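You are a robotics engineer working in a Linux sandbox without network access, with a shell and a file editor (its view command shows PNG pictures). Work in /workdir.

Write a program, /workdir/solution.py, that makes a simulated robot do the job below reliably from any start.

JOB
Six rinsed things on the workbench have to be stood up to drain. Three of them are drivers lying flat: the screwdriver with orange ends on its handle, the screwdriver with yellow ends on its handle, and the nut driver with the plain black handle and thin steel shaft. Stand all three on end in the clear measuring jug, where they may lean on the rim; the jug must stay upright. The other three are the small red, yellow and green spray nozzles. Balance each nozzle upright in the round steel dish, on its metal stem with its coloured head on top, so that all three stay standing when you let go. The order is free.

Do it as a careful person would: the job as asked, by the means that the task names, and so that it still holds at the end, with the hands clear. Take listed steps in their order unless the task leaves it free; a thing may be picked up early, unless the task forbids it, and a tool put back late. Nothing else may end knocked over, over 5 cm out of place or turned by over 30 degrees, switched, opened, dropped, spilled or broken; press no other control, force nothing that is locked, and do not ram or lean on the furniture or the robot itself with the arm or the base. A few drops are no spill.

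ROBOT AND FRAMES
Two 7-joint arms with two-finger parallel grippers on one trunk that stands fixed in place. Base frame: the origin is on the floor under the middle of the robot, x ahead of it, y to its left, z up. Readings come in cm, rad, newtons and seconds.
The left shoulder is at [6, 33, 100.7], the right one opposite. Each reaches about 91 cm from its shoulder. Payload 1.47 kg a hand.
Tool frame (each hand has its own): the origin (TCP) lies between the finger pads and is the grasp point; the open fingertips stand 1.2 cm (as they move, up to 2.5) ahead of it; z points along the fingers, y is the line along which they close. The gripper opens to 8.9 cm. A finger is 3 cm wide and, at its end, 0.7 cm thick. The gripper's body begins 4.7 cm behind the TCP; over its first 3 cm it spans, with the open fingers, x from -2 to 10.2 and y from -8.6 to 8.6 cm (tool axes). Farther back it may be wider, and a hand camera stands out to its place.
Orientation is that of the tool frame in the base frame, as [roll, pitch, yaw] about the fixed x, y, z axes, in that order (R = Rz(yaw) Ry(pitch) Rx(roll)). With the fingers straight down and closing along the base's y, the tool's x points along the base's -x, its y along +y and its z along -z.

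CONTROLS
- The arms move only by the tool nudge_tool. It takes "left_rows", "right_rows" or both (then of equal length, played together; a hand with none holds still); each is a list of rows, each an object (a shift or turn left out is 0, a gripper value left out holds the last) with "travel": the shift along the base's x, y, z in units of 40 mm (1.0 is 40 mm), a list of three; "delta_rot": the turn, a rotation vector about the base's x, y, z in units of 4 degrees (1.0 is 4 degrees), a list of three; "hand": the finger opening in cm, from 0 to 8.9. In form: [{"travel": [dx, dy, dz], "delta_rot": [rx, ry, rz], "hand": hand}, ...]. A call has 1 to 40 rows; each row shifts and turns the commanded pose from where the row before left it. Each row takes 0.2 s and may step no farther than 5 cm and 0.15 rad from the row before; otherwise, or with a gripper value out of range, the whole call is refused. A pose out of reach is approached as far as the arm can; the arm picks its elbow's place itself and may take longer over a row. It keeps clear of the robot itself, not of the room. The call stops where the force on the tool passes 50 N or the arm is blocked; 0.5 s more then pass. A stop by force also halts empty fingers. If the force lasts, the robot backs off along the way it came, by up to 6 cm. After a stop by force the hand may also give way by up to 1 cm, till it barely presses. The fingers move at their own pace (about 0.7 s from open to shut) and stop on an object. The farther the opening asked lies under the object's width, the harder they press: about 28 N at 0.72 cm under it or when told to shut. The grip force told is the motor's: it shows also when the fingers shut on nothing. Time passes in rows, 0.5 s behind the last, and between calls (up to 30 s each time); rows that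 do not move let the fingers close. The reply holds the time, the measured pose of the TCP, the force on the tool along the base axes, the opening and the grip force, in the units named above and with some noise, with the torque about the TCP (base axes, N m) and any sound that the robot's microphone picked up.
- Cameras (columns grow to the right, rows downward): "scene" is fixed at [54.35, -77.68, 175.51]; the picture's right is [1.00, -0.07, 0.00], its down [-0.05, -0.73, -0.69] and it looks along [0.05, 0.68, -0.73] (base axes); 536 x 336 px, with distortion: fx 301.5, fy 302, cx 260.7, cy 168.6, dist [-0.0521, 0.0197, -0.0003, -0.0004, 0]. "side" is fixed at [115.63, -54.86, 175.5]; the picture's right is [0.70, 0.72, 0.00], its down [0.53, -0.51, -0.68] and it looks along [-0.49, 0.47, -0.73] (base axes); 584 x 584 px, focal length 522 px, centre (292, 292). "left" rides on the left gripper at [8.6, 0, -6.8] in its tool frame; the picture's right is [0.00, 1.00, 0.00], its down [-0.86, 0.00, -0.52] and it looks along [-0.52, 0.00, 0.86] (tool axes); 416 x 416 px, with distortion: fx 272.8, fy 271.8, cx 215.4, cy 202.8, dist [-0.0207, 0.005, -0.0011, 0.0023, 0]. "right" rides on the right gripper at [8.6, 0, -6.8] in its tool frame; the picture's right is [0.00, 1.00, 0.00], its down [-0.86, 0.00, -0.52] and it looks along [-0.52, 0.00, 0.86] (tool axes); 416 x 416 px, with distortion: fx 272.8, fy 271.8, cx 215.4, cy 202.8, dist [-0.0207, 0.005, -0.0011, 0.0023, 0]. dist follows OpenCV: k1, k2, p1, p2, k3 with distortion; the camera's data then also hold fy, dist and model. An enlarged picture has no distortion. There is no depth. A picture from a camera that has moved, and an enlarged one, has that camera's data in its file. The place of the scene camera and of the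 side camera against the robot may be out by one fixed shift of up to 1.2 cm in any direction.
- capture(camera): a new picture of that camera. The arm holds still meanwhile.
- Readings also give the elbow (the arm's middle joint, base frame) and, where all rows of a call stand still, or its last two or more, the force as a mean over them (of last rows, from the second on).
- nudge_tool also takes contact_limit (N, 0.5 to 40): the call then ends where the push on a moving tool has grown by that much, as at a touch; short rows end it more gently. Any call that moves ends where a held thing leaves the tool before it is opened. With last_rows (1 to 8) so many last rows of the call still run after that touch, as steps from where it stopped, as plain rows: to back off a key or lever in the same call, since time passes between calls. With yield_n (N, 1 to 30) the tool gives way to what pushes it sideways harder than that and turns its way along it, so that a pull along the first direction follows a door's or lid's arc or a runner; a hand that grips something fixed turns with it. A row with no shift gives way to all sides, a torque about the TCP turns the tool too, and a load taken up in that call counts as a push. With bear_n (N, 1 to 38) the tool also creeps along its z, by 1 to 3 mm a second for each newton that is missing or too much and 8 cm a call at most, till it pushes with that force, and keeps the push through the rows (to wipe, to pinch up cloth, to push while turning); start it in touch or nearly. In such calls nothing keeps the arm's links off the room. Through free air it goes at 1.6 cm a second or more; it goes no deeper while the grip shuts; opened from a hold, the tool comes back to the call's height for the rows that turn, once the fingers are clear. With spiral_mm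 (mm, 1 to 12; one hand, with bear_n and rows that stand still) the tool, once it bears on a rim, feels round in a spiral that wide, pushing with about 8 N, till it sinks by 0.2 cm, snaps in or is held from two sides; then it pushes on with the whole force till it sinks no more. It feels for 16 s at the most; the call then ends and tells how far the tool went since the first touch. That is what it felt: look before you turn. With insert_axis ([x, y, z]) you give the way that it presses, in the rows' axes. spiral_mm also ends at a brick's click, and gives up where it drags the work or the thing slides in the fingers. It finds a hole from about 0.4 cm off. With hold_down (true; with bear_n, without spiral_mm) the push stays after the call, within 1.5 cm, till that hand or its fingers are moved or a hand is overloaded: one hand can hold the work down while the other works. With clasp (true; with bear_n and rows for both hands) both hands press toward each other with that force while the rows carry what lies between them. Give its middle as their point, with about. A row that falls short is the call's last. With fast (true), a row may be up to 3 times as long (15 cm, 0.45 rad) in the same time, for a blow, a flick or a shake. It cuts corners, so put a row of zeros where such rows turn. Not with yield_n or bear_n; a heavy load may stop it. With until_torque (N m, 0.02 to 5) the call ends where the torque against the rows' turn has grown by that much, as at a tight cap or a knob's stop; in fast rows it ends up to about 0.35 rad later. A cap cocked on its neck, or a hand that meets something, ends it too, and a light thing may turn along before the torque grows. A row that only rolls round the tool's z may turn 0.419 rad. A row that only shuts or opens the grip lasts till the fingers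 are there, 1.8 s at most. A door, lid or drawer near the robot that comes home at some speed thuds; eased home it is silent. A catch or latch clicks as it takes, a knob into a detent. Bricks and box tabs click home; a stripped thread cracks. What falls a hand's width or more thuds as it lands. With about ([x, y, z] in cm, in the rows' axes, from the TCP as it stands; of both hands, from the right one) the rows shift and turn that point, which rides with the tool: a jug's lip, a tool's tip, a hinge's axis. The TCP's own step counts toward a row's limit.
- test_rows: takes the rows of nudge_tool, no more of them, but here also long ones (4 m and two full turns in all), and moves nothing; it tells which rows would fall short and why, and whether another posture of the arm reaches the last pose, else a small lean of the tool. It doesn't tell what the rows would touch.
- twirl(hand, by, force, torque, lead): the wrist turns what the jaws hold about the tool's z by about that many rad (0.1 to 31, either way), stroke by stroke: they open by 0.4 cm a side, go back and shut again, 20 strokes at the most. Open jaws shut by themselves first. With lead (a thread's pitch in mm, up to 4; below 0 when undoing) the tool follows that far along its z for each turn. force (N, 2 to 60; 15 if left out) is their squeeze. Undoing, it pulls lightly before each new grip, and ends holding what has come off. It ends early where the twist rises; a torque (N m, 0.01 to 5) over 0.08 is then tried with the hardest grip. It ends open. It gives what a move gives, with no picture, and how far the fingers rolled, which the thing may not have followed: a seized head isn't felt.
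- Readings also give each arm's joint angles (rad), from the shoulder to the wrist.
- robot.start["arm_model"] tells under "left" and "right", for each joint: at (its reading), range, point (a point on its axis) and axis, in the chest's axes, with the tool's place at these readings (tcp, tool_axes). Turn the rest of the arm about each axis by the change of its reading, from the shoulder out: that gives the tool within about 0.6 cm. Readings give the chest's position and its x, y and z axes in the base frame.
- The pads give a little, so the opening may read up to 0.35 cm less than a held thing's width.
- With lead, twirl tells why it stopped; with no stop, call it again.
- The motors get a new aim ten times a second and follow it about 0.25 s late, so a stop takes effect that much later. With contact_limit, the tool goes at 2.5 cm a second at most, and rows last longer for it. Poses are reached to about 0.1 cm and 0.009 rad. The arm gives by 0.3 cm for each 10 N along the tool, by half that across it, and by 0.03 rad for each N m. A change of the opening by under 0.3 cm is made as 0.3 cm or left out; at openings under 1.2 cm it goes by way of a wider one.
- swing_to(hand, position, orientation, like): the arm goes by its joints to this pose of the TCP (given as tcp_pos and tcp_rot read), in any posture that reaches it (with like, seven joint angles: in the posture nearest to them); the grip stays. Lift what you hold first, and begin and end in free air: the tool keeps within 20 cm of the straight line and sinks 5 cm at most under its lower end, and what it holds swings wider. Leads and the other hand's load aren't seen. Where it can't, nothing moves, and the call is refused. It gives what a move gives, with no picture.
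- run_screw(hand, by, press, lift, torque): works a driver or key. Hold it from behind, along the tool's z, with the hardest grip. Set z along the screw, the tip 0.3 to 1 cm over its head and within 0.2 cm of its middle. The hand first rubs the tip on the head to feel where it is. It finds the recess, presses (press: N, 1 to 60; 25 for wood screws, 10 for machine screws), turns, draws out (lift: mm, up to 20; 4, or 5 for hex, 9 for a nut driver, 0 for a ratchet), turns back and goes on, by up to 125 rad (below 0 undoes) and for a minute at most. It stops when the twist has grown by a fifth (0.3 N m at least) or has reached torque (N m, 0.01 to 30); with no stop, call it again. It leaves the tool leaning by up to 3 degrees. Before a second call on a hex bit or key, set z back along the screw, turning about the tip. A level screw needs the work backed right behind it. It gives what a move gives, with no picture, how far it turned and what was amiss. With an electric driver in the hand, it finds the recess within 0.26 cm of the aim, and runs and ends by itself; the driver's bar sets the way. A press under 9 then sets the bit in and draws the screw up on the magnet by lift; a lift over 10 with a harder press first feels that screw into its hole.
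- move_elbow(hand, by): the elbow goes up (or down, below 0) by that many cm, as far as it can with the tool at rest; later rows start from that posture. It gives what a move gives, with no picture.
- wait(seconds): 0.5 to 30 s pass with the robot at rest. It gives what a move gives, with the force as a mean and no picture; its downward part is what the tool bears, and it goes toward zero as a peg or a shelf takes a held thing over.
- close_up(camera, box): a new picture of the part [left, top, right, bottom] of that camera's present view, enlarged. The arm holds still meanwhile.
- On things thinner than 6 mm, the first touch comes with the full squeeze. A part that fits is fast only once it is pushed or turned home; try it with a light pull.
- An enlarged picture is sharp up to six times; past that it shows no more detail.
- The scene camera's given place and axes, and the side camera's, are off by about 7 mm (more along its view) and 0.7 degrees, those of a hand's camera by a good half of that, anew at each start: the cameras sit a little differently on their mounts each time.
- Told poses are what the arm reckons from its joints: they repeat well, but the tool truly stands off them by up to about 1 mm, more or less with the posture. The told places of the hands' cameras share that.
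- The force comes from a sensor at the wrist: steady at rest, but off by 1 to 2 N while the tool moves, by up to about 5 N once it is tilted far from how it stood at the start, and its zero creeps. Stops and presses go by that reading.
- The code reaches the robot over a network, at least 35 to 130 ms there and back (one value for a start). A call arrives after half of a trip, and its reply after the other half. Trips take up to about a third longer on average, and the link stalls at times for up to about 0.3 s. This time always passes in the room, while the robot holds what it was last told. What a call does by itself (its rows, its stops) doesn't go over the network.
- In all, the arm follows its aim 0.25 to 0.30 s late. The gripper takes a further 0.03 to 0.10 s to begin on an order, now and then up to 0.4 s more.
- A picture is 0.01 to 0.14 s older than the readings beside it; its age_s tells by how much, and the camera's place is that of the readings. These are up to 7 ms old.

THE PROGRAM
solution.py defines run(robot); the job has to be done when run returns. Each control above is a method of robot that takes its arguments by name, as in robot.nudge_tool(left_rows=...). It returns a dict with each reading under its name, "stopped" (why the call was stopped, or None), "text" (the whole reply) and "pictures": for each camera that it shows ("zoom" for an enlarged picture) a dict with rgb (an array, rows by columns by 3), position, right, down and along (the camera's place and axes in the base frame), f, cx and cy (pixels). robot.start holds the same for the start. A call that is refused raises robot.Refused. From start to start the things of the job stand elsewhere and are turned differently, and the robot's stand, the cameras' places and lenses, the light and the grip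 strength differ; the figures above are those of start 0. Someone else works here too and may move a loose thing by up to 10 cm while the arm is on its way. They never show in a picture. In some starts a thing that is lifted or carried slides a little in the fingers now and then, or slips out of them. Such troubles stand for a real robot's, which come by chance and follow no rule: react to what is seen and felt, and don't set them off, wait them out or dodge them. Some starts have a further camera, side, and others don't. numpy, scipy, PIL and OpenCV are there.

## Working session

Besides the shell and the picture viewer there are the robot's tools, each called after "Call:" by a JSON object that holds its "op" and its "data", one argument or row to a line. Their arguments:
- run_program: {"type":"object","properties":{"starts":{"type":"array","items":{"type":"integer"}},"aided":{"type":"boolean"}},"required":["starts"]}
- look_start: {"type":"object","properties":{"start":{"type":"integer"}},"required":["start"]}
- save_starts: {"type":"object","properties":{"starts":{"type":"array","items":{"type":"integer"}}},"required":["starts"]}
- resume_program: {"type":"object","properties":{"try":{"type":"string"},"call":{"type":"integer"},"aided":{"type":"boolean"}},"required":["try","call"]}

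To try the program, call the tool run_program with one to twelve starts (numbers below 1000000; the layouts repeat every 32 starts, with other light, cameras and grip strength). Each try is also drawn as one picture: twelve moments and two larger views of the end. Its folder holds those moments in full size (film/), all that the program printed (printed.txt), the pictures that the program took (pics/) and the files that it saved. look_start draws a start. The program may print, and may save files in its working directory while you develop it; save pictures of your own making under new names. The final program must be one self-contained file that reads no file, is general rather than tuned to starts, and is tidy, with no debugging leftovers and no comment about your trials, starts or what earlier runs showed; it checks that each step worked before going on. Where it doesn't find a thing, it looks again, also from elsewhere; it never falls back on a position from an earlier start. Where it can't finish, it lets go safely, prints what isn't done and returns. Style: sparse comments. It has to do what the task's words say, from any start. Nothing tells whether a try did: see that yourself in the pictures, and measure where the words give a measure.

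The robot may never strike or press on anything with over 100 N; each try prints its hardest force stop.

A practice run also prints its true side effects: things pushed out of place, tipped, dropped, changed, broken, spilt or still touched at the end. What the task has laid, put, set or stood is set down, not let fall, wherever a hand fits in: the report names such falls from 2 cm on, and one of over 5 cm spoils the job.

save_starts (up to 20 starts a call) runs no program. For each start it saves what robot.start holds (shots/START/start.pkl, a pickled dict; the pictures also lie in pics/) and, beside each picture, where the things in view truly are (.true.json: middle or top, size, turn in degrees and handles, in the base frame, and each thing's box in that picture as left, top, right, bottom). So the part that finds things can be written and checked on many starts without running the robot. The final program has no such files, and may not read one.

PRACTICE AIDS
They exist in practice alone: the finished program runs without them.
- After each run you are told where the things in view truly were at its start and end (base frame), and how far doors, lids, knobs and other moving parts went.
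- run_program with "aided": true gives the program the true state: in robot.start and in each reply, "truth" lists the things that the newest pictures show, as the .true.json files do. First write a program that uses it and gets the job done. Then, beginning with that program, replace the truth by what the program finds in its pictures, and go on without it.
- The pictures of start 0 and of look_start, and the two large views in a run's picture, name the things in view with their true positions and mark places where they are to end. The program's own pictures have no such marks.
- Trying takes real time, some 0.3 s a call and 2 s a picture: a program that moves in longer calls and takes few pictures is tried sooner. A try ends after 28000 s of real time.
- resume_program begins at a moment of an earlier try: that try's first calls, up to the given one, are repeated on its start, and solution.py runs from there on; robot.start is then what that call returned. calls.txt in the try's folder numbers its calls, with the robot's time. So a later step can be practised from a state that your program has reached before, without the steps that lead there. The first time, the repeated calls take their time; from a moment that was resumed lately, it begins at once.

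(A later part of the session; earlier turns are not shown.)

```bash
cd /workdir; ls; ls dev runs; cat dev/kin.py; cat solution.py
```

```text
dev
m.png
pics
runs
shots
solution.py
start0
tl.py
dev:
base0.py
exp1.py
kin.py
mont.py
ortho.py
t2.py
t_kin.py

runs:
003_start0
004_start0
005_start5
006_start5
007_start5
008_start5
009_start6
010_start32
010_start33
010_start34
010_start35
010_start36
010_start37
010_start38
010_start39
import cv2
import numpy as np
from scipy.spatial.transform import Rotation

UP = np.array([0.0, 0.0, 1.0])


def unit(v):
    return v / np.linalg.norm(v, axis=-1, keepdims=True)


def turn(axis, degrees):
    return cv2.Rodrigues(np.asarray(axis, float) * np.radians(degrees))[0]


def rotvec(R):
    return Rotation.from_matrix(R).as_rotvec()


def heading(degrees):
    return np.array([np.cos(np.radians(degrees)), np.sin(np.radians(degrees)), 0.0])


def bearing(v):
    return np.degrees(np.arctan2(v[1], v[0]))


def tilted(azimuth, tilt):
    """Fingers down, tilted toward azimuth, with the camera on that side."""
    return turn(UP, azimuth) @ turn([0, -1, 0], tilt) @ np.diag([1.0, -1.0, -1.0])


class Kin:
    def __init__(self, start, name):
        model = start['arm_model'][name]
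        chest, axes = np.array(start['chest position']), np.array(start['chest axes'])
        self.at = np.array(model['at'])
        self.low, self.high = np.array(model['range']).T
        self.points = chest + np.array(model['point']) @ axes
        self.axes = unit(np.array(model['axis']) @ axes)
        self.tcp = chest + np.array(model['tcp']) @ axes
        self.tool = Rotation.from_matrix((np.array(model['tool_axes']) @ axes).T).as_matrix()
        self.shoulder = self.points[0]

    def forward(self, q):
        R, t = np.eye(3), np.zeros(3)
        points, axes = np.empty((7, 3)), np.empty((7, 3))
        for i in range(7):
            points[i], axes[i] = R @ self.points[i] + t, R @ self.axes[i]
            step = cv2.Rodrigues(axes[i] * (q[i] - self.at[i]))[0]
            R, t = step @ R, step @ (t - points[i]) + points[i]
        return R @ self.tcp + t, R @ self.tool, points, axes

    def solve(self, p, R, near=None):
        """Elbow-up joint angles for a tool pose, or None when it is out of comfortable reach."""
        wrist = p - 24.7 * R[:, 2] - self.shoulder
        if np.linalg.norm(wrist) > 72:
            return None
        rest = np.array([np.radians(bearing(wrist)) * np.sign(self.axes[0, 2]), 0.2, 0, 1.5, 0, 0.8, 0])
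        weight = 0.01 * np.array([1.5, 0.1, 1.5, 0.1, 1.0, 0.1, 0.1])
        if near is not None:
            return self.descend(p, R, near, near, weight)
        roll = rotvec(self.forward(rest)[1].T @ R)[2]
        rolls = [roll] if abs(roll) < 2.2 else [-2.6, 2.6]
        found = [self.descend(p, R, np.r_[rest[:6], r], rest, weight) for r in rolls]
        return min((q for q in found if q is not None), default=None,
                   key=lambda q: np.linalg.norm(weight * (q - rest)))

    def descend(self, p, R, q, rest, weight):
        low, high = self.low + 0.2, self.high - 0.2
        low[3], high[3] = 0.65, 2.6
        for _ in range(60):
            at, now, points, axes = self.forward(q)
            miss = np.r_[(p - at) / 20, rotvec(R @ now.T)]
            over = np.clip(q, low, high) - q
            J = np.vstack([np.cross(axes, at - points).T / 20, axes.T])
            step = np.linalg.solve(J.T @ J + np.diag(weight ** 2 + (over != 0) * 0.1 + 2e-4),
                                   J.T @ miss + weight ** 2 * (rest - q) + 0.1 * over)
            q = q + step * min(1.0, 0.4 / (np.abs(step).max() + 1e-9))
            if np.abs(step).max() < 2e-3:
                break
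        inside = np.all(np.abs(np.clip(q, low, high) - q) < 0.05)
        return q if inside and np.linalg.norm(miss) < 0.01 else None
import cv2
import numpy as np
from scipy.spatial.transform import Rotation

UP = np.array([0.0, 0.0, 1.0])


def unit(v):
    return v / np.linalg.norm(v, axis=-1, keepdims=True)


def turn(axis, degrees):
    return cv2.Rodrigues(np.asarray(axis, float) * np.radians(degrees))[0]


def rotvec(R):
    return Rotation.from_matrix(R).as_rotvec()


def heading(degrees):
    return np.array([np.cos(np.radians(degrees)), np.sin(np.radians(degrees)), 0.0])


def bearing(v):
    return np.degrees(np.arctan2(v[1], v[0]))


def tilted(azimuth, tilt):
    """Fingers down, tilted toward azimuth, with the camera on that side."""
    return turn(UP, azimuth) @ turn([0, -1, 0], tilt) @ np.diag([1.0, -1.0, -1.0])


class Kin:
    def __init__(self, start, name):
        model = start['arm_model'][name]
        chest, axes = np.array(start['chest position']), np.array(start['chest axes'])
        self.at = np.array(model['at'])
        self.low, self.high = np.array(model['range']).T
        self.points = chest + np.array(model['point']) @ axes
        self.axes = unit(np.array(model['axis']) @ axes)
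        self.tcp = chest + np.array(model['tcp']) @ axes
        self.tool = Rotation.from_matrix((np.array(model['tool_axes']) @ axes).T).as_matrix()
        self.shoulder = self.points[0]

    def forward(self, q):
        R, t = np.eye(3), np.zeros(3)
        points, axes = np.empty((7, 3)), np.empty((7, 3))
        for i in range(7):
            points[i], axes[i] = R @ self.points[i] + t, R @ self.axes[i]
            step = cv2.Rodrigues(axes[i] * (q[i] - self.at[i]))[0]
            R, t = step @ R, step @ (t - points[i]) + points[i]
        return R @ self.tcp + t, R @ self.tool, points, axes

    def solve(self, p, R, near=None):
        """Elbow-up joint angles for a tool pose, or None when it is out of comfortable reach."""
        wrist = p - 24.7 * R[:, 2] - self.shoulder
        if np.linalg.norm(wrist) > 72:
            return None
        rest = np.array([np.radians(bearing(wrist)) * np.sign(self.axes[0, 2]), 0.2, 0, 1.5, 0, 0.8, 0])
        weight = 0.01 * np.array([1.5, 0.1, 1.5, 0.1, 1.0, 0.1, 0.1])
        if near is not None:
            return self.descend(p, R, near, near, weight)
        roll = rotvec(self.forward(rest)[1].T @ R)[2]
        rolls = [roll] if abs(roll) < 2.2 else [-2.6, 2.6]
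        found = [self.descend(p, R, np.r_[rest[:6], r], rest, weight) for r in rolls]
        return min((q for q in found if q is not None), default=None,
                   key=lambda q: np.linalg.norm(weight * (q - rest)))

    def descend(self, p, R, q, rest, weight):
        low, high = self.low + 0.2, self.high - 0.2
        low[3], high[3] = 0.65, 2.6
        for _ in range(60):
            at, now, points, axes = self.forward(q)
            miss = np.r_[(p - at) / 20, rotvec(R @ now.T)]
            over = np.clip(q, low, high) - q
            J = np.vstack([np.cross(axes, at - points).T / 20, axes.T])
            step = np.linalg.solve(J.T @ J + np.diag(weight ** 2 + (over != 0) * 0.1 + 2e-4),
                                   J.T @ miss + weight ** 2 * (rest - q) + 0.1 * over)
            q = q + step * min(1.0, 0.4 / (np.abs(step).max() + 1e-9))
            if np.abs(step).max() < 2e-3:
                break
        inside = np.all(np.abs(np.clip(q, low, high) - q) < 0.05)
        return q if inside and np.linalg.norm(miss) < 0.01 else None

import pickle
np.set_printoptions(precision=2, suppress=True, linewidth=160)
LOG = []; SEEN = {}
class Arm(Kin):
    def __init__(s, robot, name, state):
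        super().__init__(robot.start, name); s.r, s.name, s.st = robot, name, state
    def call(s, f, **k):
        o = getattr(s.r, f)(**k); LOG.append((f, k, o))
        if 'left_tcp_pos' in o: s.st.update(o)
        return o
    def get(s, k): return np.array(s.st[s.name + '_' + k], float)
    def pose(s): return s.get('tcp_pos'), Rotation.from_euler('xyz', s.get('tcp_rot')).as_matrix()
    def info(s, what, o):
        open('full.txt','a').write(' '.join(map(str,(s.name, what, 't', o['time'], 'p', s.get('tcp_pos'), 'F', s.get('contact_force'), 'T', s.get('torque'), 'w', s.get('grip_width'), 'q', s.get('joint angles'), o['stopped'] or '')))+'\n'); o['stopped'] and print(what, o['stopped'], s.get('tcp_pos'), s.get('contact_force'))
    def line(s, p, R=None, step=2.0, **k):
        p0, R0 = s.pose(); R = R0 if R is None else R
        rv = rotvec(R @ R0.T); n = int(min(40, max(1, np.ceil(np.linalg.norm(p - p0) / step), np.ceil(np.linalg.norm(rv) / .1))))
        o = s.call('nudge_tool', **{s.name + '_rows': [dict(travel=list((p - p0) / n / 4), delta_rot=list(np.degrees(rv) / n / 4))] * n}, **k)
        s.info('line %s' % p, o); return o
    def swing(s, p, R, parts=1):
        q = s.solve(p, R); q0 = s.get('joint angles')
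        for k in range(1, parts + 1):
            qk = q0 + (q - q0) * k / parts
            pk, Rk = (p, R) if k == parts else s.forward(qk)[:2]
            try:
                o = s.call('swing_to', hand=s.name, position=list(pk), orientation=list(Rotation.from_matrix(Rk).as_euler('xyz')), like=list(qk))
            except s.r.Refused as e:
                print('refused', e); o = s.line(pk, Rk)
        s.info('swing %s like %s' % (p, q), o); return o
    def grip(s, w):
        o = s.call('nudge_tool', **{s.name + '_rows': [dict(hand=w)]}); s.info('grip %s' % w, o)
    def wait(s, t=0.6):
        o = s.call('wait', seconds=t); s.info('wait', o)
    def truth(s, cam=None):
        o = s.call('capture', camera=cam or s.name)
        for t in o['truth'] if isinstance(o['truth'], list) else o['truth']['things']:
            if ('driver' in t['name'] or 'jug' in t['name']) and t['centre'] != SEEN.get(t['name'], {}).get('centre'): SEEN[t['name']] = t; print('    ', t['name'], [v for k, v in t.items() if k not in ('box', 'size', 'name')])
def cam_at(C, P):
    C = np.array(C, float); d = np.array(P, float) - C
    R = tilted(bearing(d), np.degrees(np.arctan2(np.hypot(d[0], d[1]), -d[2])) + 31.1)
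    return C - R @ [8.6, 0, -6.8], R
def align(a, b):
    n = np.cross(a, b); return turn(unit(n), np.degrees(np.arctan2(np.linalg.norm(n), a @ b))) if np.linalg.norm(n) > 1e-6 else np.eye(3)

def run(robot):
    st = dict(robot.start); L, Rr = Arm(robot, 'left', st), Arm(robot, 'right', st)
    tr = robot.start['truth']
    T = {t['name']: t for t in tr}
    D = []
    def shot(A, tag, box=None):
        o = A.call('capture', camera=A.name) if box is None else A.call('close_up', camera=A.name, box=box)
        D.append(dict(tag=tag, hand=A.name, pic=list(o['pictures'].values())[0], pose=A.pose(), w=float(A.get('grip_width')), truth=o['truth']))
    def down(A, P, h=40):
        for back in range(0, 40, 4):
            C = np.array([P[0], P[1], 86. + h]) - back * heading(bearing(P - A.shoulder))
            for lean in (np.degrees(np.arctan2(back, h)),):
                R = tilted(bearing(P - A.shoulder), 31.1 + lean); p = C - R @ [8.6, 0, -6.8]
                if A.solve(p, R) is not None: return A.swing(p, R)
    jug = np.array(T['measuring jug']['centre']) - 1.45 * heading(T['measuring jug']['yaw']); jug[2] = 86
    for A, s in ((L, 1), (Rr, -1)):
        A.swing(np.array([42., 35 * s, 125]), tilted(0, 45))
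        shot(A, 'ready'); shot(A, 'fingerL', [0, 208, 208, 416]); shot(A, 'fingerR', [208, 208, 416, 416])
    drv = np.mean([t['centre'] for t in tr if 'driver' in t['name']], 0)
    noz = np.mean([t['centre'] for t in tr if 'nozzle' in t['name']], 0)
    dish = np.array(T['steel parts dish']['centre'])
    A, B = (L, Rr) if drv[1] > 0 else (Rr, L)
    n = heading(0 if drv[1] > 0 else -45)
    down(A, drv - 3 * n); shot(A, 'drivers'); shot(A, 'driversZ', [83, 45, 333, 295])
    down(A, jug - 3 * n); shot(A, 'jug')
    A.swing(np.array([42., A.shoulder[1], 125]), tilted(0, 45))
    down(Rr, dish - 3 * n); shot(Rr, 'dish')
    down(Rr, noz - 3 * n); shot(Rr, 'nozzles')
    side = np.cross(UP, n) * (-1 if B is Rr else 1)
    Rr.swing(np.array([42., -35, 125]), tilted(0, 45))
    pose = cam_at(jug - 14 * n + 30 * side + 36 * UP, jug + 17 * UP)
    if B.solve(*pose) is not None:
        B.swing(*pose); shot(B, 'watch', [88, 88, 328, 328])
    pickle.dump(dict(shots=D, truth=tr), open('data.pkl', 'wb'))
```

```bash
cd /workdir; cat dev/exp1.py; cat dev/mont.py; cat tl.py; ls runs/010_start32 runs/010_start32/pics
```

```text
import pickle
np.set_printoptions(precision=2, suppress=True, linewidth=160)
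LOG = []; SEEN = {}
class Arm(Kin):
    def __init__(s, robot, name, state):
        super().__init__(robot.start, name); s.r, s.name, s.st = robot, name, state
    def call(s, f, **k):
        o = getattr(s.r, f)(**k); LOG.append((f, k, o))
        if 'left_tcp_pos' in o: s.st.update(o)
        return o
    def get(s, k): return np.array(s.st[s.name + '_' + k], float)
    def pose(s): return s.get('tcp_pos'), Rotation.from_euler('xyz', s.get('tcp_rot')).as_matrix()
    def info(s, what, o):
        open('full.txt','a').write(' '.join(map(str,(s.name, what, 't', o['time'], 'p', s.get('tcp_pos'), 'F', s.get('contact_force'), 'T', s.get('torque'), 'w', s.get('grip_width'), 'q', s.get('joint angles'), o['stopped'] or '')))+'\n'); o['stopped'] and print(what, o['stopped'], s.get('tcp_pos'), s.get('contact_force'))
    def line(s, p, R=None, step=2.0, **k):
        p0, R0 = s.pose(); R = R0 if R is None else R
        rv = rotvec(R @ R0.T); n = int(min(40, max(1, np.ceil(np.linalg.norm(p - p0) / step), np.ceil(np.linalg.norm(rv) / .1))))
        o = s.call('nudge_tool', **{s.name + '_rows': [dict(travel=list((p - p0) / n / 4), delta_rot=list(np.degrees(rv) / n / 4))] * n}, **k)
        s.info('line %s' % p, o); return o
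    def swing(s, p, R, parts=1):
        q = s.solve(p, R); q0 = s.get('joint angles')
        for k in range(1, parts + 1):
            qk = q0 + (q - q0) * k / parts
            pk, Rk = (p, R) if k == parts else s.forward(qk)[:2]
            try:
                o = s.call('swing_to', hand=s.name, position=list(pk), orientation=list(Rotation.from_matrix(Rk).as_euler('xyz')), like=list(qk))
            except s.r.Refused as e:
                print('refused', e); o = s.line(pk, Rk)
        s.info('swing %s like %s' % (p, q), o); return o
    def grip(s, w):
        o = s.call('nudge_tool', **{s.name + '_rows': [dict(hand=w)]}); s.info('grip %s' % w, o)
    def wait(s, t=0.6):
        o = s.call('wait', seconds=t); s.info('wait', o)
    def truth(s, cam=None):
        o = s.call('capture', camera=cam or s.name)
        for t in o['truth'] if isinstance(o['truth'], list) else o['truth']['things']:
            if ('driver' in t['name'] or 'jug' in t['name']) and t['centre'] != SEEN.get(t['name'], {}).get('centre'): SEEN[t['name']] = t; print('    ', t['name'], [v for k, v in t.items() if k not in ('box', 'size', 'name')])
def cam_at(C, P):
    C = np.array(C, float); d = np.array(P, float) - C
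    R = tilted(bearing(d), np.degrees(np.arctan2(np.hypot(d[0], d[1]), -d[2])) + 31.1)
    return C - R @ [8.6, 0, -6.8], R
def align(a, b):
    n = np.cross(a, b); return turn(unit(n), np.degrees(np.arctan2(np.linalg.norm(n), a @ b))) if np.linalg.norm(n) > 1e-6 else np.eye(3)
def run(robot):
    st = dict(robot.start); L, Rr = Arm(robot, 'left', st), Arm(robot, 'right', st)
    tr = robot.start['truth']; tr = tr if isinstance(tr, list) else tr['things']
    T = {t['name']: t for t in tr}
    jug = np.array(T['measuring jug']['centre']) - 1.45 * heading(T['measuring jug']['yaw']); jug[2] = 86
    L.swing(np.array([50., 33, 120]), tilted(0, 31)); Rr.swing(np.array([50., -33, 120]), tilted(0, 31))
    Rr.swing(*cam_at(jug + [-12, -33, 35], jug + [0, 0, 17]))
    Rr.truth()
    for name, end, theta, lam, az in PLAN:
        t = T[name]; c = np.array(t['centre']); c[2] = 87.55; Ln = t['size'][0]
        e = heading(t['yaw']) * end; s = 2.6 if end > 0 else 2.2
        G = c - e * (Ln / 2 - s)
        R = tilted(bearing(-e), -theta)
        drop = 2.5 * np.cos(np.radians(theta)) + 1.5 * np.sin(np.radians(theta))
        p = G - R[:, 2] * (86.3 + drop - G[2]) / np.cos(np.radians(theta))
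        L.grip(4.6 if end > 0 else 3.0)
        L.swing(p + UP * 20, R); L.line(p + UP * 6, R); L.line(p, R, contact_limit=10); L.grip(0)
        p, R = L.pose(); E = R.T @ (c + e * Ln / 2 - p); d = R.T @ e
        L.line(p + UP * 5, step=1); L.wait(); L.line(p + UP * 20); L.wait(); L.truth('side')
        u = heading(lam); F = jug + UP * .5 - 0.8 * u + 0.7 * np.cross(UP, u)
        beta = np.degrees(np.arctan2(0.8 + 5.75 - (1.75 if end > 0 else .35) - .3, 14))
        R0 = tilted(az, 90); R0 = align(R0 @ d, -UP) @ R0
        R1 = turn(np.cross(UP, u), beta) @ R0; p1 = F - R1 @ E
        L.swing(p1 + UP * 17.5, R1, 4); L.wait(); Rr.truth()
        L.line(p1 + UP * 1.2, R1, contact_limit=8); L.wait()
        L.line(p1 - UP * 1, R1, step=.06, contact_limit=2); L.wait(); Rr.truth()
        L.grip(L.get('grip_width') + 1.3); L.wait(1); Rr.truth()
        p, R = L.pose(); L.line(p - R[:, 2] * 6, step=1); L.line(p - R[:, 2] * 6 + UP * 10); Rr.truth()
        L.swing(jug + [-8, 0, 33], tilted(0, 31)); L.truth()
    L.swing(np.array([50., 33, 120]), tilted(0, 31))
    dish = np.array(T['steel parts dish']['centre']); dish[2] = 86
    A = Rr
    for i, t in enumerate([t for t in tr if t['name'] == 'spray nozzle']):
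        c = np.array(t['centre']); c[2] = 88.5
        R = tilted(bearing(c - A.shoulder), 31); p = c - R[:, 2] * 1.5
        A.grip(3.6); A.swing(p + UP * 15, R); A.line(p + UP * 4, R); A.truth(); A.line(p, R, contact_limit=5); A.truth(); A.grip(0); A.truth()
        p, R = A.pose(); G = R.T @ (c - p)
        A.line(p + UP * 6.5)
        g = dish + 2.7 * heading(120 * i + 10) + UP * 2.5
        R1 = tilted(bearing(g - A.shoulder), 31); p1 = g - R1 @ G
        A.line(p1 + UP * 6.5, R1); A.truth(); A.line(p1 + UP * 2.2, R1); A.wait()
        A.line(p1 + UP * 0.2, R1, step=.05, contact_limit=1.5); A.wait(); print('floor', (A.pose()[0] + R1 @ G)[2] - 2.5, A.get('contact_force'))
        A.grip(A.get('grip_width') + 1.0); p, R = A.pose(); A.line(p + UP * 5, step=1)
        o = A.call('capture', camera='right'); print([(t['centre'], t['tilt']) for t in o['truth'] if t['name'] == 'spray nozzle'])
        A.line(p + UP * 15)
    A.truth()
    pickle.dump(LOG, open('log.pkl', 'wb'))
import sys
from PIL import Image, ImageDraw
out=sys.argv[1]; cols=int(sys.argv[2]); size=int(sys.argv[3]); fs=sys.argv[4:]
rows=(len(fs)+cols-1)//cols
W=Image.new('RGB',(cols*size,rows*size))
for i,f in enumerate(fs):
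    m=Image.open(f).convert('RGB'); k=size/max(m.size); m=m.resize((int(m.width*k),int(m.height*k)),Image.LANCZOS)
    ImageDraw.Draw(m).text((2,2),'/'.join(f.split('/')[-3:]).replace('pics/','')[-34:],fill=(0,255,255))
    W.paste(m,(i%cols*size,i//cols*size))
W.save(out)
import json,sys,glob,pickle
for s in range(32):
    try: d=pickle.load(open(f'shots/{s}/start.pkl','rb'))
    except: continue
    print('==',s,list(d['pictures']), d['left_tcp_pos'], d['right_tcp_pos'], d['chest position'], d['pictures']['scene']['position'], d['pictures']['scene']['f'],d['pictures']['left']['f'], d['pictures']['left']['rgb'].shape)
    th={}
    for f in glob.glob(f'shots/{s}/pics/*.true.json'):
        for t in json.load(open(f))['things']:
            th[(t['name'],tuple(t['centre']))]=t
    for k in sorted(th):
        t=th[k]; print('  ',t['name'],t['centre'],t['size'],t['yaw'],t['tilt'],t['foot_top_z'],t.get('handles'))
runs/010_start32:
calls.txt
data.pkl
film
film.png
full.txt
pics
printed.txt
solution.py

runs/010_start32/pics:
000_left.json
000_left.png
000_right.json
000_right.png
000_scene.json
000_scene.png
000_side.json
000_side.png
002_left.json
002_left.png
003_zoom.json
003_zoom.png
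004_zoom.json
004_zoom.png
007_right.json
007_right.png
008_zoom.json
008_zoom.png
009_zoom.json
009_zoom.png
011_left.json
011_left.png
012_zoom.json
012_zoom.png
014_left.json
014_left.png
018_right.json
018_right.png
020_right.json
020_right.png
024_zoom.json
024_zoom.png
```

```bash
cd /workdir; python dev/mont.py m.png 4 416 runs/010_start32/pics/0{02_left,03_zoom,04_zoom,11_left,12_zoom,14_left,18_right,20_right,24_zoom,07_right,00_scene,00_side}.png
```

```text
(no output)
```

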